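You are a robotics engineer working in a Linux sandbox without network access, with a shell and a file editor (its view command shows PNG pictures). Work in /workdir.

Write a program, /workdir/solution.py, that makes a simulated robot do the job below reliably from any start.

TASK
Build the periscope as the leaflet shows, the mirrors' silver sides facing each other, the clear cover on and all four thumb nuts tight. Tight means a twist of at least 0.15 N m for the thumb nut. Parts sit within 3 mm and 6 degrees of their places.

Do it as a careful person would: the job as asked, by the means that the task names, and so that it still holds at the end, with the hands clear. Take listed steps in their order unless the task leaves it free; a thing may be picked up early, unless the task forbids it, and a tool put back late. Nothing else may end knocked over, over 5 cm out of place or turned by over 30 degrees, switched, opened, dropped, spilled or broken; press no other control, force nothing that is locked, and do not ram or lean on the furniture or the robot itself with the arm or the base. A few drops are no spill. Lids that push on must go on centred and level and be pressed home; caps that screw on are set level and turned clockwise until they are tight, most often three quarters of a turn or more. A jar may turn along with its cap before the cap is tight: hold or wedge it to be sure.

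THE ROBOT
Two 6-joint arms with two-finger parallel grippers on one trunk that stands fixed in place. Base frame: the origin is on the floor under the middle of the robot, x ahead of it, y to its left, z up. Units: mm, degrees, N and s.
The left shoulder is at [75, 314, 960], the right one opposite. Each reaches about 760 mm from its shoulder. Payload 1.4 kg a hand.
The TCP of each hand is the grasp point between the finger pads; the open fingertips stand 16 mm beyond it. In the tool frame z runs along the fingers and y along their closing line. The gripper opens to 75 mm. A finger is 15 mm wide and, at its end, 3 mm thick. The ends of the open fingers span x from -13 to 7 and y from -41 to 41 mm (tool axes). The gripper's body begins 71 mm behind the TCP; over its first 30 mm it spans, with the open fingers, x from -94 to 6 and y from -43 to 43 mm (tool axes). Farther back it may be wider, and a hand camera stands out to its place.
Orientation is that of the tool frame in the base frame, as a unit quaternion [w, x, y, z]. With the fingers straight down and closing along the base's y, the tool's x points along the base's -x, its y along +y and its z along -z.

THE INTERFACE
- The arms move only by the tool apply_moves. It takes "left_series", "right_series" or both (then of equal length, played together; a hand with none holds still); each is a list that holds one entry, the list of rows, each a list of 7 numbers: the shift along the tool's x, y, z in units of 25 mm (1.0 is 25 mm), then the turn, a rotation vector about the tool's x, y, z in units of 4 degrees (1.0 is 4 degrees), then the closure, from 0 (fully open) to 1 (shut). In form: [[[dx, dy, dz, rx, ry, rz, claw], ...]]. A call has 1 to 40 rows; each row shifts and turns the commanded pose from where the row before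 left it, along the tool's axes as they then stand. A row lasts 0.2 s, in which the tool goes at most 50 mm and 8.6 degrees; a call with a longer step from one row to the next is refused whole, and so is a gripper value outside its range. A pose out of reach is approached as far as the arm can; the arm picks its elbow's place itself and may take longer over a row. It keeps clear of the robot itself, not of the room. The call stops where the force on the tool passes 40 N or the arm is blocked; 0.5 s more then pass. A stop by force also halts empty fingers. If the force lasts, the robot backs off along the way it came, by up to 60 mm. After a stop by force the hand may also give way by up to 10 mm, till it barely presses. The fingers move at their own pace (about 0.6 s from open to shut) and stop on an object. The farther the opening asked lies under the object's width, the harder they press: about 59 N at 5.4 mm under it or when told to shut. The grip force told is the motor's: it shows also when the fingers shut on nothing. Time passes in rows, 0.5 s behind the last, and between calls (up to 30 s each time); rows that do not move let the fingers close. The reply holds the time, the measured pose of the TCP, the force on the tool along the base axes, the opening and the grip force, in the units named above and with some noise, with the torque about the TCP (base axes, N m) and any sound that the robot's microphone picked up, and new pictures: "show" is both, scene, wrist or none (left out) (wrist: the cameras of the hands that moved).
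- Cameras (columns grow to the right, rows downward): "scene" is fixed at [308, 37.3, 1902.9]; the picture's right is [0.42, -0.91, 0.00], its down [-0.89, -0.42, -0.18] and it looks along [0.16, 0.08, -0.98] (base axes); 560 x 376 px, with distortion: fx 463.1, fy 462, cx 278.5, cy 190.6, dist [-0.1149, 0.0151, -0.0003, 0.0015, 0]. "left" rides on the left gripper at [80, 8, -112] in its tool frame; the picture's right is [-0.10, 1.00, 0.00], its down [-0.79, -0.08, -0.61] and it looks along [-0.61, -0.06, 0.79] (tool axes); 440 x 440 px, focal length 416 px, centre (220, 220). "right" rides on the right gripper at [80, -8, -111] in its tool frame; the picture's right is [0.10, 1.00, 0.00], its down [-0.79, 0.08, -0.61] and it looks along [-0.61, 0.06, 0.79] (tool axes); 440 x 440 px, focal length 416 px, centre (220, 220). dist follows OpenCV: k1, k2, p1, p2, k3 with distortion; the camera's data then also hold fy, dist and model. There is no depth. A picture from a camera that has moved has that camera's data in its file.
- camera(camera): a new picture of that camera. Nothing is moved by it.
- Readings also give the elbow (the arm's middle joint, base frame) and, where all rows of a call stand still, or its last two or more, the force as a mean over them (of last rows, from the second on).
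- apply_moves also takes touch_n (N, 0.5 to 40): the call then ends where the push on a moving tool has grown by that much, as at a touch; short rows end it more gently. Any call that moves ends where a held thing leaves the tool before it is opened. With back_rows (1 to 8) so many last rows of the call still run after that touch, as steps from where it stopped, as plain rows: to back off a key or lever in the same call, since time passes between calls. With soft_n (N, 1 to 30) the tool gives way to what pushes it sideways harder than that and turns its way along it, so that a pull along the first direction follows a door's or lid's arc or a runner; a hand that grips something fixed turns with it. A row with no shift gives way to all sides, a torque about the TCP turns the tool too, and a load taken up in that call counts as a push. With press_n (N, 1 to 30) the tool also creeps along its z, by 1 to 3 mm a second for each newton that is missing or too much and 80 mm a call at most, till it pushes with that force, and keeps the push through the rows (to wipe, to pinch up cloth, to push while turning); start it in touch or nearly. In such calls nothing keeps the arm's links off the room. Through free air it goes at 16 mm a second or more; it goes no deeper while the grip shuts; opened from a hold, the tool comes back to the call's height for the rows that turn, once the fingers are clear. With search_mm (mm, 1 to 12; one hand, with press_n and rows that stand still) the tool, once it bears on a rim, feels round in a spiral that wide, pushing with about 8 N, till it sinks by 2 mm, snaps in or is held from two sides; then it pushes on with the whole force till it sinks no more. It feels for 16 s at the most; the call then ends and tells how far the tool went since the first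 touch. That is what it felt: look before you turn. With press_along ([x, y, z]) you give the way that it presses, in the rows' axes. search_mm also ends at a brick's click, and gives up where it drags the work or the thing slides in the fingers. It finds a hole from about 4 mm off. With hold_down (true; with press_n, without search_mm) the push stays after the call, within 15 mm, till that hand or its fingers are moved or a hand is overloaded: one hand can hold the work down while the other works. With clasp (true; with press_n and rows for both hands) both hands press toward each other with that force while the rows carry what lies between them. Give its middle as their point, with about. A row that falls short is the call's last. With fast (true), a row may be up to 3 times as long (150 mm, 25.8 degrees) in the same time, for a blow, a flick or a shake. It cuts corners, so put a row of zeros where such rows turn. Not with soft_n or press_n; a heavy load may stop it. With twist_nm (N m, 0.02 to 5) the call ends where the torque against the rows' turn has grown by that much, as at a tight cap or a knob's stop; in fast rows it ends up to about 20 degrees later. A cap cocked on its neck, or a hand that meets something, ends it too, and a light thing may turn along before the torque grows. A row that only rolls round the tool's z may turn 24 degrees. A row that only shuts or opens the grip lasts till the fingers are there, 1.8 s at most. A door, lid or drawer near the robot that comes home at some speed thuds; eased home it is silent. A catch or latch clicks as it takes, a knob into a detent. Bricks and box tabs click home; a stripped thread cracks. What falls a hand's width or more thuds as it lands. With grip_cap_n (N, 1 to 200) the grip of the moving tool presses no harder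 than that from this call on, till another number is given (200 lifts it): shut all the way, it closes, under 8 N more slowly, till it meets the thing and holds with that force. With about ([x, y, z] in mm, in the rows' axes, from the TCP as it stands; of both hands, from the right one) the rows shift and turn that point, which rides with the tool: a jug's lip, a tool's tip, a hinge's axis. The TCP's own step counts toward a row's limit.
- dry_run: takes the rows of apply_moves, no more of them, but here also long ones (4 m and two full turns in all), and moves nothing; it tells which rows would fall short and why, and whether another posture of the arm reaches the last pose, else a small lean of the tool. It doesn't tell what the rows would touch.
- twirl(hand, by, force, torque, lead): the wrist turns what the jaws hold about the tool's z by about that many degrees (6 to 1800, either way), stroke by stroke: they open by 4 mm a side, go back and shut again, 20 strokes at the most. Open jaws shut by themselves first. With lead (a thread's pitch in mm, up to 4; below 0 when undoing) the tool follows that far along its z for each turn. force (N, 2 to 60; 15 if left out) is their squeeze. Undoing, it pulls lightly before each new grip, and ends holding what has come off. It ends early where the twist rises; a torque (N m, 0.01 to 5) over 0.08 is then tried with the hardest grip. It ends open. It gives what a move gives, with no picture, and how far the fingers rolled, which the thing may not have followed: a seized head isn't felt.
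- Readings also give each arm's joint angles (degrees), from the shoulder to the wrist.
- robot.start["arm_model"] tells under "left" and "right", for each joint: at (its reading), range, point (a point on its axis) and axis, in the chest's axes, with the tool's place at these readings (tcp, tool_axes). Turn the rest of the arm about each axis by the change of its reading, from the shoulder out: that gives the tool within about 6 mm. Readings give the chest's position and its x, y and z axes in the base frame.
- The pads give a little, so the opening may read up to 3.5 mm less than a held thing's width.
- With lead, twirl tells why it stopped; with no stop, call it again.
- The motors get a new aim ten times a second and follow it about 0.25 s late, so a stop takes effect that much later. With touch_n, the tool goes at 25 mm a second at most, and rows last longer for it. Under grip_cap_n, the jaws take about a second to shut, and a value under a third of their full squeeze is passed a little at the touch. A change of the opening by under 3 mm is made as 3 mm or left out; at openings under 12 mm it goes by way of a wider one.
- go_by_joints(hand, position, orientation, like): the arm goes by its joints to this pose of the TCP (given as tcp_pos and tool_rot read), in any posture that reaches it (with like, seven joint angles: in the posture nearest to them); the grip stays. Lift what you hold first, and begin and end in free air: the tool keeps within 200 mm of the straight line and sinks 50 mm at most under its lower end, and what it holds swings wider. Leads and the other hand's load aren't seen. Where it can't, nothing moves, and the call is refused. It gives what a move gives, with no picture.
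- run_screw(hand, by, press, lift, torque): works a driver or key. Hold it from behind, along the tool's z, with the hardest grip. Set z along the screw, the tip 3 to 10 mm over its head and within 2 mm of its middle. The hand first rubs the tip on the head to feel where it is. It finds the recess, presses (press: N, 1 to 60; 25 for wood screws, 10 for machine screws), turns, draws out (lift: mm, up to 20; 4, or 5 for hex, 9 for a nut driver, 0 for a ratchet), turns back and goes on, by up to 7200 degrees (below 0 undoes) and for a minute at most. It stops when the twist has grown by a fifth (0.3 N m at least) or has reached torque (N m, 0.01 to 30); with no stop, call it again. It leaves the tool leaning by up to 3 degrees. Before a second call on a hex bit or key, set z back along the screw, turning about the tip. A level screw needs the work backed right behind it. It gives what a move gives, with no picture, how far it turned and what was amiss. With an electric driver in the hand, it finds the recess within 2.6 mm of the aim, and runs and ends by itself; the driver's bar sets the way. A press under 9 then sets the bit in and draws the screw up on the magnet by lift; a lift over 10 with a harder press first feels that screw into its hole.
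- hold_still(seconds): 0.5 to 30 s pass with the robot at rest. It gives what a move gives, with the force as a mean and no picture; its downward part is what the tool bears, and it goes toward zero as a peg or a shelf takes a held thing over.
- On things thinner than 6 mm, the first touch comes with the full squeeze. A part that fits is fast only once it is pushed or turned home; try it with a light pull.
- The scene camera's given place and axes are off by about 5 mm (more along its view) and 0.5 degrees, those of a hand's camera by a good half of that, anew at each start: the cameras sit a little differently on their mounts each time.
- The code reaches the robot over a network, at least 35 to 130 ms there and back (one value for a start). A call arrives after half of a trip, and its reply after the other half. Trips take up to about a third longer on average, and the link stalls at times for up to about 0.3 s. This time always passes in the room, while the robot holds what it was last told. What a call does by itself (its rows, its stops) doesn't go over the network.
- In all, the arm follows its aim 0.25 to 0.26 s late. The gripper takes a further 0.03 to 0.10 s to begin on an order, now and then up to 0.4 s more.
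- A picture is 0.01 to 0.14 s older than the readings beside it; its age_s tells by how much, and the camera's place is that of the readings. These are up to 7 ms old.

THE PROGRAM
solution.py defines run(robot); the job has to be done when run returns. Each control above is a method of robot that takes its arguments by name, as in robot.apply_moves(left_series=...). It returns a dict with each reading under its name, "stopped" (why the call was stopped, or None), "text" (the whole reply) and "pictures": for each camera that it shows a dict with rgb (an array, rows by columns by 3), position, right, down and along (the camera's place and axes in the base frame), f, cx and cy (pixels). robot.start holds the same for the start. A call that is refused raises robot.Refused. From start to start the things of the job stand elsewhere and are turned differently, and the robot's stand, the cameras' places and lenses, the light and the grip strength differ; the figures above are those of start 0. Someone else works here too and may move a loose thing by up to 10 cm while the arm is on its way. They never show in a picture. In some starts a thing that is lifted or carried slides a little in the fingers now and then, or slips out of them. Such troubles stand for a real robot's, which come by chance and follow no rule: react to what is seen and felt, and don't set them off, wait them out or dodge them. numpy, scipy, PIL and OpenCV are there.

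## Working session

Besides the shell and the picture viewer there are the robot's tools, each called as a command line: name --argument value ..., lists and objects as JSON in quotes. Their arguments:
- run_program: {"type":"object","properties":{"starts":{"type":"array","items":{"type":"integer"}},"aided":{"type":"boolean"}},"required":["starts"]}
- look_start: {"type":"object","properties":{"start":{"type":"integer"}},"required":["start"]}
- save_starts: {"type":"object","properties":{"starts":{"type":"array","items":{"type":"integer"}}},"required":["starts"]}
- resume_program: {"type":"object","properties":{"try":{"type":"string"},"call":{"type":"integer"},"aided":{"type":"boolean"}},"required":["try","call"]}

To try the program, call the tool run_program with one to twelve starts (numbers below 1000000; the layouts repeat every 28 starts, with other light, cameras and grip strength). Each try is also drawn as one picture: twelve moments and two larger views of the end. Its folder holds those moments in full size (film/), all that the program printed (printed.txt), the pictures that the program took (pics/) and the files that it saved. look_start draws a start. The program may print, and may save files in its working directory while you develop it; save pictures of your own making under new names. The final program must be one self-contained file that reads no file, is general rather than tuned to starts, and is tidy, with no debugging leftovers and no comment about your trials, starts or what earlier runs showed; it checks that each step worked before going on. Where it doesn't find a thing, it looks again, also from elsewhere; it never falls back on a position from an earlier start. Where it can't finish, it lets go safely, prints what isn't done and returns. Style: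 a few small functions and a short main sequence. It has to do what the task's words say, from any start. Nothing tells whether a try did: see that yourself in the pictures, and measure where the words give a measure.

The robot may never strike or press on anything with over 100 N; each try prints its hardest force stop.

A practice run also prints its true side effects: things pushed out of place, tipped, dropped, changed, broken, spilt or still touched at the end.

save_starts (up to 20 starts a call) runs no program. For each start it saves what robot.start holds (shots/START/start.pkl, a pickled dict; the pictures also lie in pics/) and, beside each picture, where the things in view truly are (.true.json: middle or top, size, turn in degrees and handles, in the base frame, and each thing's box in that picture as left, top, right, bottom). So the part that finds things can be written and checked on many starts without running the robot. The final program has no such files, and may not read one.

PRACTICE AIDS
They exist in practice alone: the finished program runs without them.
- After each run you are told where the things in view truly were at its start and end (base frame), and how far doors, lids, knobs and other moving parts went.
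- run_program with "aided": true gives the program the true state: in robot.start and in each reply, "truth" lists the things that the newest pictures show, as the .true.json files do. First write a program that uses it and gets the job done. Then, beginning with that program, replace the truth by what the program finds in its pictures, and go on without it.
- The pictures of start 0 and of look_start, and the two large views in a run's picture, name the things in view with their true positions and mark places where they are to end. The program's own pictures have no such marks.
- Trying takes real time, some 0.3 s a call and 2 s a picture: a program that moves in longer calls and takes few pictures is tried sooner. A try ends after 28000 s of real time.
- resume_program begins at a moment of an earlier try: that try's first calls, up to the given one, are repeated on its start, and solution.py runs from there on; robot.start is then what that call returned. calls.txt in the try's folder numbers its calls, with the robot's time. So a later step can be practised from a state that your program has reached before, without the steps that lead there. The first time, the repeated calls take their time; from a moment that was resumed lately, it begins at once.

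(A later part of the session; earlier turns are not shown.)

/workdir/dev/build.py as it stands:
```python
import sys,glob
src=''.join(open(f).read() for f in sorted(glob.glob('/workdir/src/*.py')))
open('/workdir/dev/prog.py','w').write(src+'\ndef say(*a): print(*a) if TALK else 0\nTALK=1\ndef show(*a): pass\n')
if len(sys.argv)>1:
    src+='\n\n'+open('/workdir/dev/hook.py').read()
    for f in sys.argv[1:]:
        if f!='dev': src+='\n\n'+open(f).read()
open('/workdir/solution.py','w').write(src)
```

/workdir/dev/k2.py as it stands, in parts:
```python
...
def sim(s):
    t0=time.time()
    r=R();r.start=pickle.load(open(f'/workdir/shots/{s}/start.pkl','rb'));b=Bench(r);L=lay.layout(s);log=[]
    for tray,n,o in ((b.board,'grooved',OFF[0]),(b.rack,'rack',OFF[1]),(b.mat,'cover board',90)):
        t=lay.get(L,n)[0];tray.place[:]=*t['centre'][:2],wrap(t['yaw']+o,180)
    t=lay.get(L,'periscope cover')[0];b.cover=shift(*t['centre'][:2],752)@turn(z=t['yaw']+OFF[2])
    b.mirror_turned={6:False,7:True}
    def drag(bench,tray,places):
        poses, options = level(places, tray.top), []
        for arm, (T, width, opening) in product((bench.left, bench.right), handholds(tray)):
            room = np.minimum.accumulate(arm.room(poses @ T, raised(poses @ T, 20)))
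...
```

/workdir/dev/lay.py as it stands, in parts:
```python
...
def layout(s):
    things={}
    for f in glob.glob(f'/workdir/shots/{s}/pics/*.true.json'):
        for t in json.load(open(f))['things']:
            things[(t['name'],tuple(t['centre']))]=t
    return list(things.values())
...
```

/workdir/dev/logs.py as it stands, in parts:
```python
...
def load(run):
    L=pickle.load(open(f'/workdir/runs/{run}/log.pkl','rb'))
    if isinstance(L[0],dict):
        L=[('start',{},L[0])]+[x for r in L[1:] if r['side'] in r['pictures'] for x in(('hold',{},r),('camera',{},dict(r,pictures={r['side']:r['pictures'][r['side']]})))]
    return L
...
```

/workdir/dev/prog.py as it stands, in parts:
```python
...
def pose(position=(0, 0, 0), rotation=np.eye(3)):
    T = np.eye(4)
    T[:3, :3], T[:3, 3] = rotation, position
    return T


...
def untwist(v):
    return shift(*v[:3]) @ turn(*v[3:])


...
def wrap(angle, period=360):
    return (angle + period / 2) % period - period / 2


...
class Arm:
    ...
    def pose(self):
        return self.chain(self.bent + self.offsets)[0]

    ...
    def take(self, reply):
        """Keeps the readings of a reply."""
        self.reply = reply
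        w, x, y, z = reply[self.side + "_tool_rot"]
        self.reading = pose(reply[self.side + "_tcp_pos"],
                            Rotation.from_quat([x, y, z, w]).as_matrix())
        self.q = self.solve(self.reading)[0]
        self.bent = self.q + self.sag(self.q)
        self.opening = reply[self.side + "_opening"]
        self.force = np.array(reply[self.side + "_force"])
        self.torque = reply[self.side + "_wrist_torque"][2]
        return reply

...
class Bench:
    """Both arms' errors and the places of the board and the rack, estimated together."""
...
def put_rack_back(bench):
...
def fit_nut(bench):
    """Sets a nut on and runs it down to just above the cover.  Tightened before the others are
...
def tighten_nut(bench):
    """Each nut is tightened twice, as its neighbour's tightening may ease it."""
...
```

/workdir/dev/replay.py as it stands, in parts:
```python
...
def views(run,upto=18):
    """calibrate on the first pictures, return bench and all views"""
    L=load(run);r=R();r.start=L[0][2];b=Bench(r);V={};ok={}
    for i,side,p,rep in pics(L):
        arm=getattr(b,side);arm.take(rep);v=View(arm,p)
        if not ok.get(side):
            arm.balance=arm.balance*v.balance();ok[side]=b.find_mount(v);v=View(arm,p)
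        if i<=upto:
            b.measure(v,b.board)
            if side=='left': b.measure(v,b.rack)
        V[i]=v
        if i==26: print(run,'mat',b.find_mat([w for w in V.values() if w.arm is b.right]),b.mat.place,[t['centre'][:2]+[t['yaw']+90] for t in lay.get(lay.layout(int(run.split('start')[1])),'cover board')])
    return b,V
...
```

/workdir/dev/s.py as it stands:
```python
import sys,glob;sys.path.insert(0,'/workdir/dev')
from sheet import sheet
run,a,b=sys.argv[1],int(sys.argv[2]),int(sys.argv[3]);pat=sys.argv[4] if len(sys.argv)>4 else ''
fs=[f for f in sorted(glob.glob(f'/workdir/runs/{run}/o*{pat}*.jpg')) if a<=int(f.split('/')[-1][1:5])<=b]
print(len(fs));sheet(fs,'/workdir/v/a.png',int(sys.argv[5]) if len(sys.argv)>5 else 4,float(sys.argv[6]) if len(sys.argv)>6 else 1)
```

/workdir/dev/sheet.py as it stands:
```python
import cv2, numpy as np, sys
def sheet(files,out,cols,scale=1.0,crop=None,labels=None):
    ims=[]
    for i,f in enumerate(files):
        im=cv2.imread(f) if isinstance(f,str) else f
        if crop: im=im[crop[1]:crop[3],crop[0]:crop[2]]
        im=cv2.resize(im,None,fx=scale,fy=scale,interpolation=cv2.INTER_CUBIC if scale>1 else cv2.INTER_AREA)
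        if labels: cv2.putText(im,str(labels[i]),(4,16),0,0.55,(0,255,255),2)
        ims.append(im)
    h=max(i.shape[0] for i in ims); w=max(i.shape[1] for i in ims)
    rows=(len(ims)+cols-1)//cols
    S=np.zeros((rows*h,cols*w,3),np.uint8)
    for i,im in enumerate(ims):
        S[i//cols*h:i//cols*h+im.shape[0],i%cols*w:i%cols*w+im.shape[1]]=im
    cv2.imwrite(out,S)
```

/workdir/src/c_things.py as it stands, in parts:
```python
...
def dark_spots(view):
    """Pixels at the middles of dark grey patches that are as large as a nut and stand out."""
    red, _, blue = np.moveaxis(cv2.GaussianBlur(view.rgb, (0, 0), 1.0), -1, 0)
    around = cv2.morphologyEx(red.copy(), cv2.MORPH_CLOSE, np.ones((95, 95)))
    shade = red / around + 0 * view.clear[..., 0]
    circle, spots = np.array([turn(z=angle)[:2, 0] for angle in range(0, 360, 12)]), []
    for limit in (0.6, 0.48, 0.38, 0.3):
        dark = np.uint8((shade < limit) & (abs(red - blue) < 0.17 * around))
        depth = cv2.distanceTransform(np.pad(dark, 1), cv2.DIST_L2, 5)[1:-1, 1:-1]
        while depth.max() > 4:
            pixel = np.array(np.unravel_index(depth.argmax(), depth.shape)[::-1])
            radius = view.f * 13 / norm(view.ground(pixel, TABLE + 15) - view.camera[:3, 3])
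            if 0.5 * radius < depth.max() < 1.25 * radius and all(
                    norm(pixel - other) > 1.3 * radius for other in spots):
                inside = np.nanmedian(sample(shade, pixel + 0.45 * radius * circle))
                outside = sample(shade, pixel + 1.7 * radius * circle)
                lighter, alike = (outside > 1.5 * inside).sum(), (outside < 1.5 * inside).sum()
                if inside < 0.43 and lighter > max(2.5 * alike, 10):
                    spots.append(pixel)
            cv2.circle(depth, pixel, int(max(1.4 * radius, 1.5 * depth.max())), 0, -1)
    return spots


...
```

```bash
cd /workdir; sed -i 's/if inside < 0.43 and lighter/if inside < 0.46 and lighter/' src/c_things.py; python dev/build.py dev; cat dev/replay.py | head -30; cat > dev/k3.py <<'E'
from replay import *
import time
P.TALK=0
class Mock:
    Refused=type('Refused',(Exception,),{})
    def __init__(s,start):
        s.start=start;s.r=dict(start);s.n=0;s.rows=0;s.T={};s.tq=0.05
        for sd in('left','right'):
            w,x,y,z=start[sd+'_tool_rot'];s.T[sd]=pose(start[sd+'_tcp_pos'],Rotation.from_quat([x,y,z,w]).as_matrix())
    def rep(s):
        s.n+=1;s.r=dict(s.r);s.r['stopped']=None;s.r['text']=''
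        for sd,T in s.T.items():
            x,y,z,w=Rotation.from_matrix(T[:3,:3]).as_quat();s.r[sd+'_tool_rot']=[w,x,y,z];s.r[sd+'_tcp_pos']=T[:3,3].tolist();s.r[sd+'_wrist_torque']=[0,0,s.tq]
        return s.r
    def apply_moves(s,**k):
        for sd in s.T:
            if sd+'_series' in k:
                rows=k[sd+'_series'][0];assert 1<=len(rows)<=40
                for r in rows:
                    r=np.array(r);assert norm(r[:3])*25<=50 and (norm(r[3:6])*4<=8.6),r
                    s.T[sd]=s.T[sd]@untwist(r[:6]*np.repeat([25,4],3));s.rows+=1
                s.r[sd+'_opening']=max(75*(1-r[6]),25) if s.T[sd][2,3]>800 else 75*(1-r[6])
        return s.rep()
    def hold_still(s,**k): return s.rep()
    def camera(s,**k): return s.rep()
def sim(s):
    r=Mock(pickle.load(open(f'/workdir/shots/{s}/start.pkl','rb')));b=Bench(r);L=lay.layout(s)
    for tray,n,o in ((b.board,'grooved',0),(b.rack,'rack',90),(b.mat,'cover board',90)):
        t=lay.get(L,n)[0];tray.place[:]=*t['centre'][:2],wrap(t['yaw']+o,180);tray.seen=tray.pose
    b.board.place[:]=440,-20,90;b.board.seen=b.board.pose
    def measure(self,view,tray,*a,**k): tray.seen=tray.pose;return True
    Bench.measure=measure
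    b.rack.filled=[False]*8;b.board.filled=[True]*8
    b.rack.place[0]-=80;b.pulled[0]=-80
    put_rack_back(b);print('rack',b.pulled,r.n,r.rows)
    b.board.covered=True
    def drag(bench,tray,places): tray.place[:]=places[-1];print('drag',places[-1])
    P.drag=drag
    P.nut_height=lambda *a:67
    P.start_nut=lambda b,stud:b.board.nuts.__setitem__(stud,0)
    for k in range(4): fit_nut(b);print(b.board.nuts,r.n,r.rows)
    r.tq=0.3
    for k in range(8): tighten_nut(b);print(b.tightened,r.n,r.rows)
sim(int(sys.argv[1]))
E
cd dev; python k3.py 0
```

```text
import sys;sys.path.insert(0,'/workdir/dev')
from logs import *
import prog as P, lay, os
from prog import *
np.set_printoptions(precision=2,suppress=True,linewidth=200)
class R: pass
def views(run,upto=18):
    """calibrate on the first pictures, return bench and all views"""
    L=load(run);r=R();r.start=L[0][2];b=Bench(r);V={};ok={}
    for i,side,p,rep in pics(L):
        arm=getattr(b,side);arm.take(rep);v=View(arm,p)
        if not ok.get(side):
            arm.balance=arm.balance*v.balance();ok[side]=b.find_mount(v);v=View(arm,p)
        if i<=upto:
            b.measure(v,b.board)
            if side=='left': b.measure(v,b.rack)
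        V[i]=v
        if i==26: print(run,'mat',b.find_mat([w for w in V.values() if w.arm is b.right]),b.mat.place,[t['centre'][:2]+[t['yaw']+90] for t in lay.get(lay.layout(int(run.split('start')[1])),'cover board')])
    return b,V
def overlay(view,edges,T,txt='',s=1):
    im=np.uint8(np.where(np.isnan(view.clear),view.rgb*.8+[25,0,25],view.rgb))[:,:,::-1]
    im=cv2.resize(im,None,fx=s,fy=s,interpolation=cv2.INTER_CUBIC)
    if edges is not None and len(edges.rows):
        at,n=edges.drawn(view,T);f,g,iv=edges.seek(view.clear,at,n,2)
        for p,q,ok,i in zip(at,f,g,iv):
            if i: cv2.circle(im,tuple(np.round((p+.5)*s-.5).astype(int)),1,(0,255,0) if ok and norm(p-q)<1.3 else (255,0,0),-1)
    im=im[::-1,::-1].copy();cv2.putText(im,txt,(4,16),0,.5,(0,255,255),1);return im
class Still(View):
    camera=None
    def __init__(s,t):
rack [-8.29 -0.11  0.  ] 20 76
{(-119, 49): 12} 80 658
{(-119, 49): 12, (-119, -49): 12} 139 1234
drag [490. -10. 180.]
{(-119, 49): 12, (-119, -49): 12, (119, -49): 12} 201 1819
{(-119, 49): 12, (-119, -49): 12, (119, -49): 12, (119, 49): 12} 263 2396
{(119, 49): 0, (119, -49): 1, (-119, 49): 0, (-119, -49): 0} 277 2435
{(119, 49): 1, (119, -49): 1, (-119, 49): 0, (-119, -49): 0} 291 2462
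{(119, 49): 1, (119, -49): 2, (-119, 49): 0, (-119, -49): 0} 305 2502
{(119, 49): 2, (119, -49): 2, (-119, 49): 0, (-119, -49): 0} 319 2529
drag [430. 100. 252.]
{(119, 49): 2, (119, -49): 2, (-119, 49): 0, (-119, -49): 1} 334 2589
{(119, 49): 2, (119, -49): 2, (-119, 49): 1, (-119, -49): 1} 348 2643
{(119, 49): 2, (119, -49): 2, (-119, 49): 1, (-119, -49): 2} 362 2685
{(119, 49): 2, (119, -49): 2, (-119, 49): 2, (-119, -49): 2} 376 2739
```

run_program --starts '[33,39,34,41,43]'

```text
start 33: the program ran to its end; ended at 2366 s after 1499 calls; force stops 0; side effects: none; picture: runs/018_start33/film.png
truly, at the start (base frame, mm): grooved periscope board middle [554.0, -14.0, 782.0], turned -73.0 degrees; long wall middle [656.0, 288.0, 776.0], turned -90.0 degrees; long wall middle [604.0, 288.0, 776.0], turned -90.0 degrees; end wall middle [551.0, 339.0, 776.0], turned -90.0 degrees; end wall middle [552.0, 235.0, 776.0], turned -90.0 degrees; window pane middle [499.0, 339.0, 776.0], turned -90.0 degrees; window pane middle [500.0, 235.0, 776.0], turned -90.0 degrees; red-backed mirror middle [447.0, 339.0, 776.0], turned -90.0 degrees; red-backed mirror middle [448.0, 235.0, 776.0], turned -90.0 degrees; periscope cover middle [550.0, -256.0, 768.0], turned 0.0 degrees; thumb nut middle [395.0, -367.0, 749.0], turned 144.0 degrees; thumb nut middle [629.0, -458.0, 749.0], turned 164.0 degrees; thumb nut middle [452.0, -394.0, 761.0], turned -53.0 degrees; thumb nut middle [511.0, -344.0, 761.0], turned 98.0 degrees; wall rack middle [552.0, 287.0, 748.0], turned -90.0 degrees; cover board middle [550.0, -292.0, 746.0], turned -90.0 degrees
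truly, at the end (base frame, mm): grooved periscope board middle [430.0, 10.0, 782.0], turned -96.0 degrees; long wall middle [473.0, 45.0, 777.0], turned -96.0 degrees; end wall middle [419.0, -93.0, 777.0], turned 174.0 degrees; end wall middle [440.0, 113.0, 777.0], turned 174.0 degrees; window pane middle [461.0, -64.0, 777.0], turned -96.0 degrees; window pane middle [398.0, 84.0, 777.0], turned 84.0 degrees; red-backed mirror middle [423.0, -56.0, 777.0], turned 129.0 degrees; red-backed mirror middle [437.0, 76.0, 777.0], turned -51.0 degrees; periscope cover middle [431.0, 10.0, 822.0], turned 84.0 degrees; thumb nut middle [394.0, 133.0, 822.0], turned -10.0 degrees; thumb nut middle [467.0, -114.0, 821.0], turned -82.0 degrees; thumb nut middle [491.0, 123.0, 821.0], turned 92.0 degrees; cover board middle [550.0, -292.0, 746.0], turned -90.0 degrees; wall rack middle [542.0, 291.0, 748.0], turned -94.0 degrees
fit_nut: the grip missed
The periscope is built.

start 39: the program ran to its end; ended at 2436 s after 1613 calls; force stops 0; side effects: none; picture: runs/018_start39/film.png
truly, at the start (base frame, mm): grooved periscope board middle [539.0, 110.0, 782.0], turned -34.0 degrees; long wall middle [653.0, 388.0, 776.0], turned -90.0 degrees; long wall middle [601.0, 388.0, 776.0], turned -90.0 degrees; end wall middle [549.0, 440.0, 776.0], turned -90.0 degrees; end wall middle [549.0, 336.0, 776.0], turned -90.0 degrees; window pane middle [497.0, 440.0, 776.0], turned -90.0 degrees; window pane middle [497.0, 336.0, 776.0], turned -90.0 degrees; red-backed mirror middle [445.0, 440.0, 776.0], turned -90.0 degrees; red-backed mirror middle [445.0, 336.0, 776.0], turned -90.0 degrees; periscope cover middle [550.0, -156.0, 768.0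], turned 0.0 degrees; thumb nut middle [640.0, -291.0, 761.0], turned -6.0 degrees; thumb nut middle [488.0, -254.0, 761.0], turned 11.0 degrees; thumb nut middle [472.0, -311.0, 749.0], turned 170.0 degrees; thumb nut middle [574.0, -308.0, 752.0], turned -110.0 degrees; cover board middle [550.0, -192.0, 746.0], turned -90.0 degrees; wall rack middle [549.0, 388.0, 748.0], turned -90.0 degrees
truly, at the end (base frame, mm): grooved periscope board middle [434.0, 66.0, 782.0], turned 75.0 degrees; long wall middle [482.0, 94.0, 777.0], turned -105.0 degrees; long wall middle [386.0, 39.0, 777.0], turned -105.0 degrees; end wall middle [462.0, 167.0, 777.0], turned 165.0 degrees; end wall middle [406.0, -34.0, 777.0], turned 165.0 degrees; window pane middle [415.0, 145.0, 777.0], turned -106.0 degrees; window pane middle [453.0, -11.0, 777.0], turned -106.0 degrees; red-backed mirror middle [452.0, 130.0, 777.0], turned -61.0 degrees; red-backed mirror middle [416.0, 3.0, 777.0], turned 120.0 degrees; periscope cover middle [434.0, 67.0, 822.0], turned 75.0 degrees; thumb nut middle [513.0, 168.0, 821.0], turned 73.0 degrees; thumb nut middle [450.0, -61.0, 821.0], turned -116.0 degrees; thumb nut middle [418.0, 194.0, 822.0], turned 49.0 degrees; thumb nut middle [355.0, -35.0, 821.0], turned 6.0 degrees; wall rack middle [536.0, 388.0, 748.0], turned -92.0 degrees; cover board middle [550.0, -192.0, 746.0], turned -90.0 degrees
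put_rack_back: the rack does not go back
fit_nut: the nut does not go down, or the board has moved
fit_nut: the grip missed
tighten_nut: the nut does not go down, or the board has moved
The periscope is built.

start 34: the program ran to its end; ended at 2124 s after 1401 calls; force stops 0; side effects: ps nut0 on the floor; picture: runs/018_start34/film.png
truly, at the start (base frame, mm): grooved periscope board middle [537.0, -39.0, 782.0], turned 74.0 degrees; long wall middle [603.0, 238.0, 776.0], turned -90.0 degrees; long wall middle [551.0, 238.0, 776.0], turned -90.0 degrees; end wall middle [499.0, 290.0, 776.0], turned -90.0 degrees; end wall middle [499.0, 186.0, 776.0], turned -90.0 degrees; window pane middle [447.0, 290.0, 776.0], turned -90.0 degrees; window pane middle [447.0, 186.0, 776.0], turned -90.0 degrees; red-backed mirror middle [395.0, 290.0, 776.0], turned -90.0 degrees; red-backed mirror middle [395.0, 186.0, 776.0], turned -90.0 degrees; periscope cover middle [486.0, -318.0, 768.0], turned 5.0 degrees; thumb nut middle [585.0, -441.0, 761.0], turned 77.0 degrees; thumb nut middle [452.0, -452.0, 761.0], turned -14.0 degrees; thumb nut middle [506.0, -435.0, 761.0], turned -161.0 degrees; thumb nut middle [653.0, -419.0, 753.0], turned 88.0 degrees; cover board middle [489.0, -354.0, 746.0], turned -85.0 degrees; wall rack middle [499.0, 238.0, 748.0], turned -90.0 degrees
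truly, at the end (base frame, mm): grooved periscope board middle [418.0, -69.0, 782.0], turned -63.0 degrees; long wall middle [401.0, -122.0, 777.0], turned -63.0 degrees; long wall middle [435.0, -16.0, 777.0], turned 117.0 degrees; end wall middle [465.0, -162.0, 777.0], turned 26.0 degrees; end wall middle [371.0, 24.0, 777.0], turned 26.0 degrees; window pane middle [485.0, -115.0, 777.0], turned 117.0 degrees; window pane middle [352.0, -24.0, 777.0], turned 117.0 degrees; red-backed mirror middle [448.0, -128.0, 777.0], turned 161.0 degrees; red-backed mirror middle [389.0, -10.0, 777.0], turned -19.0 degrees; periscope cover middle [419.0, -69.0, 822.0], turned -64.0 degrees; thumb nut middle [-109.0, -497.0, 13.0], turned 6.0 degrees; thumb nut middle [321.0, 16.0, 822.0], turned 17.0 degrees; thumb nut middle [409.0, 59.0, 822.0], turned 157.0 degrees; thumb nut middle [428.0, -197.0, 822.0], turned -103.0 degrees; cover board middle [489.0, -354.0, 746.0], turned -85.0 degrees; wall rack middle [480.0, 239.0, 748.0], turned -88.0 degrees
fit_nut: the nut is not on its stud
fit_nut: no loose nut is to be seen
fit_nut: no loose nut is to be seen
fit_nut: no loose nut is to be seen
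fit_nut: no loose nut is to be seen
fit_nut: no loose nut is to be seen
Not done: thumb nut 4; tightening a thumb nut; tightening a thumb nut; tightening a thumb nut; tightening a thumb nut; tightening a thumb nut; tightening a thumb nut; tightening a thumb nut; tightening a thumb nut

start 41: the program ran to its end; ended at 2082 s after 1403 calls; force stops 0; side effects: none; picture: runs/018_start41/film.png
truly, at the start (base frame, mm): grooved periscope board middle [522.0, 39.0, 782.0], turned 104.0 degrees; long wall middle [603.0, 338.0, 776.0], turned -90.0 degrees; long wall middle [551.0, 338.0, 776.0], turned -90.0 degrees; end wall middle [499.0, 390.0, 776.0], turned -90.0 degrees; end wall middle [499.0, 286.0, 776.0], turned -90.0 degrees; window pane middle [447.0, 390.0, 776.0], turned -90.0 degrees; window pane middle [447.0, 286.0, 776.0], turned -90.0 degrees; red-backed mirror middle [395.0, 390.0, 776.0], turned -90.0 degrees; red-backed mirror middle [395.0, 286.0, 776.0], turned -90.0 degrees; periscope cover middle [496.0, -206.0, 768.0], turned 2.0 degrees; thumb nut middle [443.0, -408.0, 749.0], turned -179.0 degrees; thumb nut middle [536.0, -308.0, 761.0], turned -86.0 degrees; thumb nut middle [552.0, -359.0, 749.0], turned -11.0 degrees; thumb nut middle [601.0, -335.0, 761.0], turned 125.0 degrees; cover board middle [497.0, -242.0, 746.0], turned -88.0 degrees; wall rack middle [499.0, 338.0, 748.0], turned -90.0 degrees
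truly, at the end (base frame, mm): grooved periscope board middle [414.0, 60.0, 782.0], turned 62.0 degrees; long wall middle [361.0, 44.0, 777.0], turned -118.0 degrees; long wall middle [467.0, 77.0, 777.0], turned 62.0 degrees; end wall middle [366.0, -32.0, 777.0], turned 152.0 degrees; end wall middle [463.0, 152.0, 777.0], turned 152.0 degrees; window pane middle [416.0, -20.0, 777.0], turned -118.0 degrees; window pane middle [412.0, 140.0, 777.0], turned 62.0 degrees; red-backed mirror middle [383.0, 2.0, 777.0], turned 107.0 degrees; red-backed mirror middle [445.0, 119.0, 777.0], turned -73.0 degrees; periscope cover middle [413.0, 60.0, 822.0], turned 62.0 degrees; thumb nut middle [426.0, 189.0, 821.0], turned -137.0 degrees; thumb nut middle [315.0, -22.0, 821.0], turned 54.0 degrees; thumb nut middle [402.0, -68.0, 821.0], turned 30.0 degrees; thumb nut middle [513.0, 143.0, 821.0], turned 166.0 degrees; wall rack middle [480.0, 339.0, 748.0], turned -95.0 degrees; cover board middle [497.0, -242.0, 746.0], turned -88.0 degrees
The periscope is built.

start 43: the program ran to its end; ended at 1990 s after 1331 calls; force stops 0; side effects: none; picture: runs/018_start43/film.png
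truly, at the start (base frame, mm): grooved periscope board middle [511.0, 48.0, 782.0], turned 102.0 degrees; long wall middle [603.0, 338.0, 776.0], turned -90.0 degrees; long wall middle [551.0, 338.0, 776.0], turned -90.0 degrees; end wall middle [499.0, 390.0, 776.0], turned -90.0 degrees; end wall middle [499.0, 286.0, 776.0], turned -90.0 degrees; window pane middle [447.0, 390.0, 776.0], turned -90.0 degrees; window pane middle [447.0, 286.0, 776.0], turned -90.0 degrees; red-backed mirror middle [395.0, 390.0, 776.0], turned -90.0 degrees; red-backed mirror middle [395.0, 286.0, 776.0], turned -90.0 degrees; periscope cover middle [443.0, -205.0, 768.0], turned 15.0 degrees; thumb nut middle [565.0, -331.0, 761.0], turned -105.0 degrees; thumb nut middle [508.0, -384.0, 753.0], turned 20.0 degrees; thumb nut middle [507.0, -313.0, 761.0], turned -90.0 degrees; thumb nut middle [462.0, -352.0, 761.0], turned -6.0 degrees; wall rack middle [499.0, 338.0, 748.0], turned -90.0 degrees; cover board middle [489.0, -246.0, 746.0], turned -86.0 degrees
truly, at the end (base frame, mm): grooved periscope board middle [410.0, 58.0, 782.0], turned 70.0 degrees; long wall middle [360.0, 34.0, 777.0], turned -110.0 degrees; long wall middle [461.0, 82.0, 777.0], turned 70.0 degrees; end wall middle [375.0, -40.0, 777.0], turned 160.0 degrees; end wall middle [446.0, 156.0, 777.0], turned 160.0 degrees; window pane middle [423.0, -21.0, 777.0], turned 70.0 degrees; window pane middle [397.0, 137.0, 777.0], turned 70.0 degrees; red-backed mirror middle [388.0, -4.0, 777.0], turned 115.0 degrees; red-backed mirror middle [433.0, 121.0, 777.0], turned -65.0 degrees; periscope cover middle [411.0, 59.0, 822.0], turned 70.0 degrees; thumb nut middle [497.0, 154.0, 821.0], turned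 -89.0 degrees; thumb nut middle [416.0, -70.0, 821.0], turned -9.0 degrees; thumb nut middle [324.0, -37.0, 821.0], turned -1.0 degrees; wall rack middle [469.0, 340.0, 748.0], turned -89.0 degrees; cover board middle [490.0, -246.0, 746.0], turned -86.0 degrees
The periscope is built.
```

```bash
cd /workdir; cp -r src /tmp/src_018; ls runs/018_start33 | grep -v '^o0\|^o1\|state_' ; cat dev/d.sh dev/n.sh; for s in 33 39 34 41 43; do echo == $s; grep -E 'FAILED|DONE' runs/018_start$s/dbg.txt | grep -v groove | cut -c1-140; done
```

```text
calls.txt
calls2.txt
dbg.txt
film
film.png
log.pkl
pics
printed.txt
solution.py
#!/bin/bash
# usage: d.sh run [from] [to] : filtered debug log
awk -v a=${2:-0} -v b=${3:-99999} '{n=substr($1,2)+0; if(n>=a&&n<=b)print}' /workdir/runs/$1/dbg.txt | grep -v "${4:-\] measure.*True}" | cut -c1-${W:-170}
#!/bin/bash
# nut stage summary
n=${2:-$(grep "DONE the cover" /workdir/runs/$1/dbg.txt | tr -d '[]' | cut -d' ' -f1)}
W=${W:-140} /workdir/dev/d.sh $1 $n ${3:-9999} "zzz" | grep -v "   estimate\|stroke\|measure.*cover's\|measure.*True\|  ! .*torque grew\|TIME\|find_nut\|nut again\|spots\|work place\|grasp r\|in hand nut\|set down"
== 33
[58] DONE finding the things
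[441] DONE the rack in its place
[481] DONE the cover
[589] DONE thumb nut 1
[737] DONE thumb nut 2
[776] FAILED fit_nut () the grip missed
[887] DONE thumb nut 3
[1133] DONE thumb nut 4
[1213] DONE tightening a thumb nut
[1263] DONE tightening a thumb nut
[1322] DONE tightening a thumb nut
[1358] DONE tightening a thumb nut
[1379] DONE tightening a thumb nut
[1434] DONE tightening a thumb nut
[1458] DONE tightening a thumb nut
[1498] DONE tightening a thumb nut
== 39
[73] DONE finding the things
[526] FAILED put_rack_back () the rack does not go back
[547] DONE the rack in its place
[600] DONE the cover
[697] FAILED fit_nut () the nut does not go down, or the board has moved
[726] DONE thumb nut 1
[794] FAILED fit_nut () the grip missed
[914] DONE thumb nut 2
[1029] DONE thumb nut 3
[1209] DONE thumb nut 4
[1294] DONE tightening a thumb nut
[1316] FAILED tighten_nut () the nut does not go down, or the board has moved
[1389] DONE tightening a thumb nut
[1417] DONE tightening a thumb nut
[1448] DONE tightening a thumb nut
[1518] DONE tightening a thumb nut
[1570] DONE tightening a thumb nut
[1593] DONE tightening a thumb nut
[1612] DONE tightening a thumb nut
== 34
[60] DONE finding the things
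[414] DONE the rack in its place
[454] DONE the cover
[561] DONE thumb nut 1
[678] DONE thumb nut 2
[789] FAILED fit_nut () the nut is not on its stud
[954] DONE thumb nut 3
[1038] FAILED fit_nut () no loose nut is to be seen
[1120] FAILED fit_nut () no loose nut is to be seen
[1210] FAILED fit_nut () no loose nut is to be seen
[1308] FAILED fit_nut () no loose nut is to be seen
[1396] FAILED fit_nut () no loose nut is to be seen
== 41
[58] DONE finding the things
[414] DONE the rack in its place
[458] DONE the cover
[571] DONE thumb nut 1
[714] DONE thumb nut 2
[884] DONE thumb nut 3
[1033] DONE thumb nut 4
[1112] DONE tightening a thumb nut
[1162] DONE tightening a thumb nut
[1220] DONE tightening a thumb nut
[1257] DONE tightening a thumb nut
[1273] DONE tightening a thumb nut
[1355] DONE tightening a thumb nut
[1383] DONE tightening a thumb nut
[1402] DONE tightening a thumb nut
== 43
[58] DONE finding the things
[415] DONE the rack in its place
[458] DONE the cover
[573] DONE thumb nut 1
[724] DONE thumb nut 2
[835] DONE thumb nut 3
[1011] DONE thumb nut 4
[1082] DONE tightening a thumb nut
[1128] DONE tightening a thumb nut
[1184] DONE tightening a thumb nut
[1210] DONE tightening a thumb nut
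[1230] DONE tightening a thumb nut
[1294] DONE tightening a thumb nut
[1313] DONE tightening a thumb nut
[1330] DONE tightening a thumb nut
```

View /workdir/runs/018_start33/film.png

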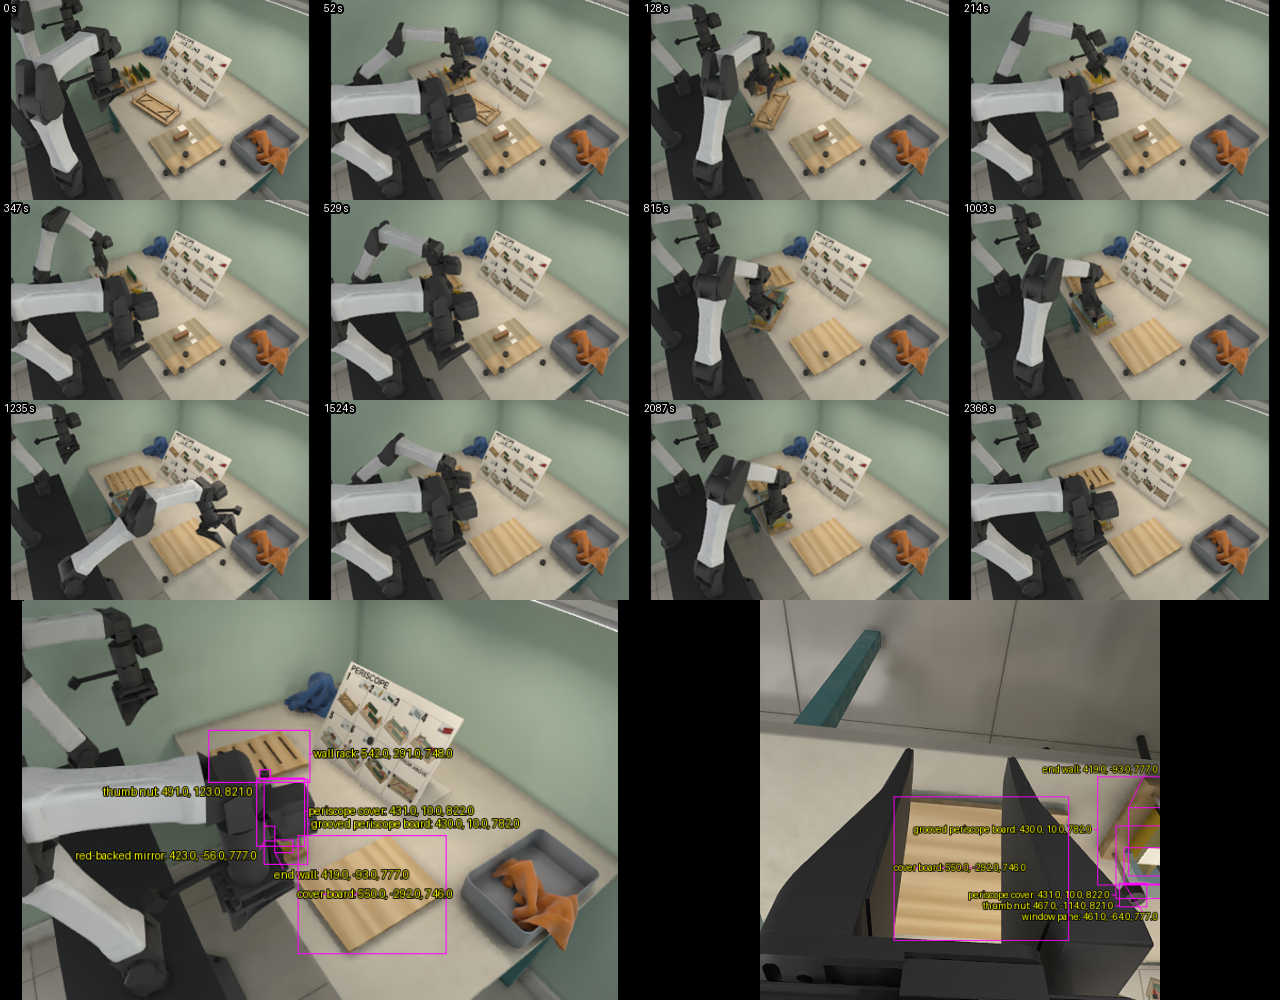

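```bash
cd /workdir; W=190 dev/d.sh 018_start34 678 800 "measure.*cover's\|   estimate"; awk '$1>=755 && $1<=792' runs/018_start34/calls2.txt | cut -c1-200
```

```text
[678] DONE thumb nut 2
[678] TIME 552.1 1047.3 real 2034 cpu 31
[678] route board 16 [410.48  16.96  26.51] [400.48 -63.04 -63.49]
[682] measure l board True [133, 272] [411.72  16.96  26.28] d [ 1.24  0.01 -0.23] local [ 1.68  0.54  0.01  0.06 -0.24 -0.1 ]
[685] measure l board True [158, 291] [412.04  17.18  26.17] d [ 0.32  0.22 -0.1 ] local [ 0.34  0.35 -0.05 -0.02 -0.   -0.16]
[694] grasp l [ 0.14  0.2  -0.44  0.06 -0.08 -0.13] 21.7
[709] measure l board True [283, 455] [406.47 -61.62 -62.67] d [2.63 3.48 1.13] local [ 0.6  -0.63  1.15 -0.21 -0.15  0.02]
[725] spots [(580.0, -440.0, 4), (647.0, -415.0, 5), (760.0, -485.0, 1)]
[728] find_nut (array([ 580.93, -435.88,  762.97]), array([-0.,  0.,  1.]))
[731] find_nut (array([ 580.4 , -436.16,  762.65]), array([0., 0., 1.]))
[731] grip tilt 0 [ 580.4  -436.16  762.65] az -130 lean -0 side -0 room 5.8 clear 4.6 share 0.89 cost 0.00 w 26 None
[735] nut again [-2.11 -2.91 -0.32 -0.86  0.13  0.  ] 0.9733333333333334
[743] grasp r [-1.4   0.59 -2.12  0.01  0.05  0.11] 24.8
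[749] measure r board True [134, 228] [406.43 -62.33 -62.55] d [-0.1  -0.72  0.1 ] local [-0.74 -0.67 -0.24 -0.03  0.07  0.2 ]
[752] measure r board True [131, 204] [406.36 -62.91 -62.53] d [-0.07 -0.58  0.01] local [-0.51 -1.11 -0.71 -0.1   0.1   0.08]
[755] measure r board True [117, 177] [406.33 -63.46 -62.55] d [-0.03 -0.55 -0.02] local [-0.01 -1.45 -0.69 -0.11 -0.03 -0.02]
[755] in hand nut [-0.73 -0.1   2.12 -0.    1.2  -0.  ]
[758]   thread 0 [ 0.15 -1.44  3.1  -0.74 -0.5   0.13] [ 2.5  2.8 11.9] [0.01, 0.12, 0.04]
[759]   thread 0 [ 0.07 -1.83  2.23 -0.83 -0.43 -0.03] [-1.2  3.  16.3] [-0.01, 0.09, 0.0]
[760]   thread 3 [ 0.1  -2.21  2.37 -1.06 -0.56 -0.34] [-0.6  1.7 16.9] [-0.01, 0.13, 0.0]
[761]   thread 4 [ 0.31 -2.49  2.49 -1.15 -0.5  -0.59] [-2.9  1.3 14.6] [0.03, 0.05, -0.05]
[762]   thread 6 [ 1.03 -3.64  2.72 -1.33 -0.35 -0.75] [ 1.5  2.2 15.4] [0.01, 0.1, -0.05]
[763]   thread 6 [ 1.21 -4.04  2.88 -1.27 -0.84 -0.91] [ 0.9  1.2 13.7] [0.06, 0.11, -0.02]
[764]   thread 8 [ 2.23 -4.19  3.12 -1.6  -0.7  -0.42] [ 2.1  1.2 13.1] [0.0, 0.13, -0.07]
[765]   thread 10 [ 3.11 -4.86  2.89 -1.63 -1.12 -0.65] [ 0.3  0.6 12.3] [0.05, 0.05, -0.09]
[770] measure r board True [142, 231] [406.57 -65.14 -62.5 ] d [ 0.25 -1.69  0.05] local [-0.24  0.07  0.17  0.07  0.1   0.  ]
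[773] measure r board True [143, 217] [406.59 -65.21 -62.51] d [ 0.01 -0.07 -0.02] local [-0.22  0.09 -0.09  0.07  0.1  -0.02]
[776] measure r board True [114, 170] [406.53 -65.13 -62.5 ] d [-0.06  0.08  0.01] local [-0.09  0.33  0.39  0.11 -0.01  0.03]
[776] in hand nut [-0.64 -0.15  2.01 -0.    1.14 -0.01]
[779]   thread 0 [ 0.89 -0.92  2.41 -0.39 -0.45  0.11] [ 2.6  3.4 12.1] [-0.01, 0.09, -0.01]
[780]   thread 0 [ 1.   -1.11  1.52 -0.46 -0.55  0.11] [ 0.5  3.6 16.2] [-0.01, 0.13, 0.0]
[783]   ! apply_moves {} None ['heard: thud']
[784]   ! apply_moves {} None ['heard: thud']
[786] measure r board True [125, 161] [406.72 -65.65 -62.82] d [ 0.19 -0.51 -0.32] local [ 0.03  0.11  0.02  0.07  0.   -0.01]
[789] measure r board True [97, 139] [406.64 -65.2  -62.72] d [-0.08  0.45  0.1 ] local [ 0.03  0.39 -0.08  0.01 -0.07  0.08]
[789] nut height [118.92 -49.32  62.6 ] 0.17567567567567569 [ 417.43 -193.11] [406.64 -65.2  -62.72]
[789] FAILED fit_nut () the nut is not on its stud
756 1155.0 apply_moves r {} [428.2, -191.5, 845.1] F [0.7, 0.7, 0.5] M [0.02, 0.04, -0.02] op 24.8 55.0  
757 1155.8 apply_moves r {} [427.0, -191.5, 842.7] F [-2.9, -0.8, -0.4] M [0.0, -0.02, 0.01] op 24.8 55.6  
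758 1157.4 apply_moves r {} [427.0, -192.9, 836.9] F [2.5, 2.8, 11.9] M [0.01, 0.12, 0.04] op 24.8 54.8  
759 1158.6 apply_moves r {} [426.9, -193.3, 836.0] F [-1.2, 3.0, 16.3] M [-0.01, 0.09, 0.0] op 24.8 55.0  
760 1162.4 apply_moves r {} [426.9, -193.7, 836.1] F [-0.6, 1.7, 16.9] M [-0.01, 0.13, 0.0] op 24.8 55.1  
761 1166.2 apply_moves r {} [427.1, -194.0, 836.2] F [-2.9, 1.3, 14.6] M [0.03, 0.05, -0.05] op 24.8 54.8  
762 1172.8 apply_moves r {} [427.8, -195.2, 836.4] F [1.5, 2.2, 15.4] M [0.01, 0.1, -0.05] op 24.8 55.2  
763 1179.5 apply_moves r {} [428.0, -195.6, 836.6] F [0.9, 1.2, 13.7] M [0.06, 0.11, -0.02] op 24.8 54.7  
764 1186.5 apply_moves r {} [429.0, -195.8, 836.8] F [2.1, 1.2, 13.1] M [0.0, 0.13, -0.07] op 24.8 55.7  
765 1193.5 apply_moves r {} [429.9, -196.5, 836.6] F [0.3, 0.6, 12.3] M [0.05, 0.05, -0.09] op 24.8 55.2  
766 1194.5 apply_moves r {} [430.6, -197.4, 838.4] F [-1.1, 0.0, 1.6] M [0.01, 0.0, 0.0] op 24.8 54.7  
767 1196.1 apply_moves r {} [430.1, -197.6, 897.8] F [-1.7, -0.9, -1.2] M [0.01, -0.03, 0.05] op 24.8 55.2  
768 1197.2 apply_moves r {} [427.9, -191.3, 897.8] F [0.3, 0.1, -0.7] M [-0.06, -0.01, -0.01] op 24.8 54.9  
771 1199.7 apply_moves r {} [427.5, -192.5, 874.1] F [-0.6, -0.7, 0.7] M [-0.01, 0.03, -0.01] op 24.8 54.7  
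774 1202.2 apply_moves r {} [426.8, -193.0, 854.7] F [0.9, 1.1, 0.7] M [-0.03, 0.02, -0.02] op 24.8 55.4  
777 1204.6 apply_moves r {} [426.5, -192.0, 845.5] F [-2.9, -1.7, -0.9] M [0.02, 0.01, -0.02] op 24.8 54.4  
778 1205.4 apply_moves r {} [426.9, -191.9, 844.2] F [-1.4, -0.9, 0.5] M [0.03, 0.03, 0.01] op 24.8 55.2  
779 1207.0 apply_moves r {} [428.2, -192.7, 837.0] F [2.6, 3.4, 12.1] M [-0.01, 0.09, -0.01] op 24.8 55.6  
780 1208.2 apply_moves r {} [428.3, -192.9, 836.1] F [0.5, 3.6, 16.2] M [-0.01, 0.13, 0.0] op 24.8 55.0  
781 1209.0 apply_moves r {} [428.6, -192.9, 837.7] F [-4.8, -0.3, 3.7] M [-0.01, -0.01, -0.02] op 24.8 54.8  
782 1210.2 apply_moves r {'grip_cap_n': 200} [429.1, -193.6, 835.6] F [-2.2, -0.5, 0.3] M [0.02, 0.01, 0.04] op 39.8 0.0  
783 1211.8 apply_moves r {} [429.5, -195.0, 873.2] F [0.9, 1.4, -1.4] M [-0.03, -0.02, -0.01] op 39.8 0.0  ['heard: thud']
784 1213.3 apply_moves r {} [429.0, -196.2, 879.9] F [-4.6, -1.4, -0.6] M [-0.02, -0.06, 0.06] op 39.8 0.0  ['heard: thud']
787 1215.8 apply_moves r {} [426.9, -197.1, 850.2] F [0.1, 0.5, 0.8] M [-0.05, 0.03, 0.04] op 39.8 0.1  
790 1218.1 apply_moves l {'grip_cap_n': 200} [225.2, 341.8, 990.1] F [-0.3, -0.1, -0.4] M [0.02, -0.02, 0.02] op 74.7 0.0  
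791 1219.3 apply_moves r {'grip_cap_n': 200} [426.8, -197.2, 849.4] F [-0.7, -0.8, 0.8] M [0.01, -0.01, 0.04] op 53.8 0.1  
792 1220.9 apply_moves r {} [427.4, -196.6, 905.3] F [0.6, -0.2, -2.7] M [-0.01, 0.01, 0.01] op 53.8 0.0  
```

```bash
cd /workdir; python dev/s.py 018_start34 752 789 "" 3 1; ls runs/018_start34 | grep '^o07[5-8]'; for r in runs/01[678]_*; do grep -E "thread|in hand nut|nut height" $r/dbg.txt | awk -v r=$(basename $r) '/in hand nut/{if(s)print r,s; s=$0; next} /thread/{if(s){gsub(/[][]/," ");s=s" | r"$3" z"$6}} /nut height/{if(s){print r,s,"=> h",$6,$7; s=""}}' ; done | cut -c1-190 | tail -75
```

```text
10
o0752_board.jpg
o0755_board.jpg
o0755_hand.jpg
o0770_board.jpg
o0773_board.jpg
o0776_board.jpg
o0776_hand.jpg
o0786_board.jpg
o0789_board.jpg
o0789_loc.jpg
016_start0 [643] in hand nut [-0.58 -0.   -0.27  0.01  1.52  0.  ] | r0 z0.61 => h 70.36] 0.9866666666666667
016_start1 [702] in hand nut [ 0.4   0.   -0.79  0.02  1.29  0.  ] | r0 z-0.62 => h 71.21] 0.9733333333333334
016_start1 [914] in hand nut [ 1.44 -0.02 -0.57 -0.01  0.72 -0.  ] | r0 z2.37 | r0 z0.87 => h 68.66] 0.527027027027027
016_start1 [1028] in hand nut [ 1.77  0.    0.49 -0.02  0.18  0.  ] | r0 z1.08 => h 68.09] 0.02702702702702703
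016_start1 [1163] in hand nut [ 2.53 -0.11 -2.85  0.    2.02  0.  ] | r0 z2.08 | r0 z1.06 => h 72.13] 0.5405405405405406
016_start21 [565] in hand nut [ 1.35 -0.15  0.65  0.02  1.53 -0.  ] | r0 z1.09 => h 72.41] 1.0
016_start23 [980] in hand nut [ 0.88  0.04 -0.68  0.01  1.07  0.  ] | r0 z-0.32 => h 71.42] 1.0
016_start23 [1139] in hand nut [ 1.34  0.15 -1.17 -0.01  1.7   0.  ] | r0 z0.92 => h 71.92] 0.9333333333333333
016_start7 [513] in hand nut [1.31 0.02 1.69 0.04 0.26 0.  ] | r0 z0.62 => h 71.63] 0.9864864864864865
016_start7 [697] in hand nut [ 0.76  0.04  0.29 -0.    0.99  0.  ] | r0 z1.07 => h 70.44] 0.9733333333333334
016_start7 [870] in hand nut [ 0.26 -0.06 -0.49  0.01  1.27 -0.  ] | r0 z11.38 | r0 z14.68 | r3 z16.54 | r4 z17.72 | r6 z18.61 | r6 z18.82 | r8 z19.5 | r10 z19.99
016_start7 [890] in hand nut [-0.01 -0.02  0.07  0.03  1.69  0.  ] | r0 z11.54 | r0 z14.54 | r3 z15.81 | r4 z16.68 | r6 z17.48 | r6 z18.56 | r8 z18.95 | r10 z18.95
016_start7 [910] in hand nut [ 0.12 -0.05 -0.15  0.02  1.8  -0.  ] | r0 z11.36 | r0 z14.45 | r3 z15.82 | r4 z16.9 | r6 z17.88 | r6 z18.08 | r8 z18.57 | r10 z18.67
016_start7 [976] in hand nut [-1.   -0.03  1.16  0.01  0.64 -0.  ] | r0 z12. | r0 z15.48 | r3 z18.32 | r4 z19.2 | r6 z19.4 | r6 z20.09 | r8 z20.29 | r10 z20.69
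016_start7 [996] in hand nut [-0.58 -0.06  0.92  0.03 -0.43 -0.  ] | r0 z11.05 | r0 z14.25 | r3 z16.38 | r4 z18.25 | r6 z18.86 | r6 z18.95 | r8 z19.44 | r10 z19.24
016_start7 [1016] in hand nut [-0.84 -0.02  1.25  0.03 -0.11 -0.  ] | r0 z11.55 | r0 z14.93 | r3 z17.26 | r4 z18.94 | r6 z19.93 | r6 z20.72 | r8 z21.01 | r10 z20.82
016_start7 [1064] in hand nut [-0.66 -0.13  0.15  0.01  1.44 -0.  ] | r0 z11.82 | r0 z15.6 | r3 z18.13 | r4 z19.41 | r6 z19.32 | r6 z19.7 | r8 z20.4 | r10 z20.8
016_start7 [1084] in hand nut [-0.6  -0.11  0.22  0.01  2.07 -0.  ] | r0 z10.72 | r0 z13.73 | r3 z16.13 | r4 z17.02 | r6 z18.09 | r6 z19.38 | r8 z19.87 | r10 z19.57
016_start7 [1104] in hand nut [-0.49 -0.1   0.18  0.02  1.62 -0.  ] | r0 z10.62 | r0 z14.03 | r3 z15.45 | r4 z16.83 | r6 z17.51 | r6 z18. | r8 z18.68 | r10 z18.38
016_start7 [1171] in hand nut [ 0.59 -0.04  1.    0.    0.33 -0.  ] | r0 z10.09 | r0 z13.09 | r3 z15.2 | r4 z16.95 | r6 z17.53 | r6 z18.41 | r8 z18.99 | r10 z19.47
016_start7 [1191] in hand nut [ 0.41 -0.05  1.2   0.01 -0.05 -0.  ] | r0 z10.69 | r0 z13.6 | r3 z16.09 | r4 z17.27 | r6 z18.25 | r6 z19.01 | r8 z19.31 | r10 z19.71
016_start7 [1211] in hand nut [0.57 0.02 1.08 0.02 0.53 0.  ] | r0 z10.27 | r0 z13.09 | r3 z15.38 | r4 z16.83 | r6 z17.22 | r6 z17.22 | r8 z17.33 | r10 z17.33
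016_start7 [1255] in hand nut [ 0.57 -0.06 -0.25  0.03  1.82 -0.  ] | r0 z10.19 | r0 z12.53 | r3 z14.73 | r4 z16.37 | r6 z17.04 | r6 z16.75 | r8 z17.32 | r10 z17.73
016_start7 [1275] in hand nut [ 1.47  0.01 -1.29  0.02  0.73  0.  ] | r0 z9.33 | r0 z11.37 | r3 z13. | r4 z14.73 | r6 z15.34 | r6 z15.21 | r8 z15.61 | r10 z15.73
016_start9 [721] in hand nut [ 0.56 -0.06 -0.01  0.    1.03 -0.  ] | r0 z0.52 => h 70.97] 1.0
017_start10 [558] in hand nut [ 2.23 -0.06 -0.93 -0.01  0.88 -0.  ] | r0 z1.06 => h 70.3 ]
017_start10 [708] in hand nut [-0.3  -0.02  0.77 -0.02  1.2  -0.  ] | r0 z0.24 => h 71.17] 0.9594594594594594
017_start10 [820] in hand nut [-0.74 -0.08 -1.62  0.01  1.53 -0.  ] | r0 z0.21 => h 70.76] 0.9733333333333334
017_start10 [1193] in hand nut [ 0.09 -0.01  0.92 -0.03  0.84 -0.  ] | r0 z-0.68 => h 71.13] 0.9866666666666667
017_start2 [590] in hand nut [0.35 0.04 1.49 0.02 1.2  0.  ] | r0 z0.4 => h 71.87] 1.0
017_start2 [788] in hand nut [ 2.05 -0.05 -2.7  -0.    1.62  0.  ] | r0 z2.09 | r0 z-2.71 => h 70.03] 0.9864864864864865
017_start2 [995] in hand nut [ 0.79 -0.01 -0.26  0.01  1.83 -0.  ] | r0 z-0.49 => h 70.45] 0.9054054054054054
017_start21 [481] in hand nut [ 0.86 -0.17 -0.21  0.05  1.65 -0.  ] | r0 z0.91 => h 72.52] 0.96
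017_start3 [471] in hand nut [-0.06 -0.01 -0.03  0.03  0.6  -0.  ] | r0 z0.62 => h 71.74] 1.0
017_start3 [598] in hand nut [ 2.09  0.   -1.69 -0.02 -0.29  0.  ] | r0 z3.61 | r0 z-0.44 => h 73.44] 0.9733333333333334
018_start33 [521] in hand nut [ 0.68 -0.07  0.5  -0.02  1.92 -0.  ] | r0 z-1.02 => h 71.19] 0.9459459459459459
018_start33 [665] in hand nut [ 0.08  0.02 -1.42  0.01  0.78  0.  ] | r0 z-0.45 => h 71.32] 0.918918918918919
018_start33 [822] in hand nut [ 0.89 -0.12  1.19  0.01  1.31 -0.  ] | r0 z-0.78 => h 71.07] 0.9864864864864865
018_start33 [1062] in hand nut [ 0.61 -0.02 -0.75 -0.    1.19 -0.  ] | r0 z-1.07 => h 71.38] 0.9054054054054054
018_start34 [497] in hand nut [ 0.8  -0.19  0.22  0.07  0.24 -0.  ] | r0 z-1.64 => h 70.47] 0.9864864864864865
018_start34 [604] in hand nut [ 0.22 -0.22  1.48  0.01  0.5  -0.01] | r0 z0.32 => h 71.63] 0.9866666666666667
018_start34 [755] in hand nut [-0.73 -0.1   2.12 -0.    1.2  -0.  ] | r0 z3.1 | r0 z2.23 | r3 z2.37 | r4 z2.49 | r6 z2.72 | r6 z2.88 | r8 z3.12 | r10 z2.89
018_start34 [776] in hand nut [-0.64 -0.15  2.01 -0.    1.14 -0.01] | r0 z2.41 | r0 z1.52 => h 62.6 ]
018_start34 [885] in hand nut [ 0.52 -0.05  0.72  0.03  0.36 -0.  ] | r0 z-1.2 => h 70.89] 1.0
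018_start39 [640] in hand nut [ 0.52  0.04 -0.53  0.01  1.66  0.  ] | r0 z0.58 => h 71.28] 0.9864864864864865
018_start39 [844] in hand nut [ 0.49 -0.01  0.35  0.04  0.15 -0.02] | r0 z0.06 => h 70.27] 0.9459459459459459
018_start39 [956] in hand nut [ 2.58 -0.11 -0.89 -0.01  0.35 -0.  ] | r0 z-0.4 => h 70.04] 0.9594594594594594
018_start39 [1133] in hand nut [2.24 0.02 1.59 0.01 1.45 0.  ] | r0 z0.55 => h 72.84] 0.9864864864864865
018_start41 [504] in hand nut [ 0.19 -0.05 -0.98  0.    1.06 -0.  ] | r0 z0.23 => h 71.5 ]
018_start41 [647] in hand nut [ 0.16 -0.13 -3.76  0.05  1.74 -0.  ] | r0 z-0.5 => h 70.94] 0.9324324324324325
018_start41 [806] in hand nut [ 1.36 -0.02  0.44  0.01  1.03 -0.  ] | r0 z-0.01 => h 71.22] 1.0
018_start41 [960] in hand nut [-0.11 -0.06  1.5   0.    1.39 -0.  ] | r0 z0.94 => h 70.45] 0.9866666666666667
018_start43 [501] in hand nut [ 0.54 -0.07 -1.04  0.    1.89 -0.  ] | r0 z-0.44 => h 70.79] 0.9866666666666667
018_start43 [655] in hand nut [ 0.3   0.05 -0.59  0.01  0.64 -0.  ] | r0 z-0.15 => h 70.85] 0.9866666666666667
018_start43 [765] in hand nut [ 0.07 -0.1  -0.49  0.07  1.21 -0.  ] | r0 z-0.01 => h 71.44] 0.9866666666666667
018_start43 [943] in hand nut [-0.1  -0.13 -1.72  0.01  1.07 -0.  ] | r0 z-0.73 => h 71.06] 1.0
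```

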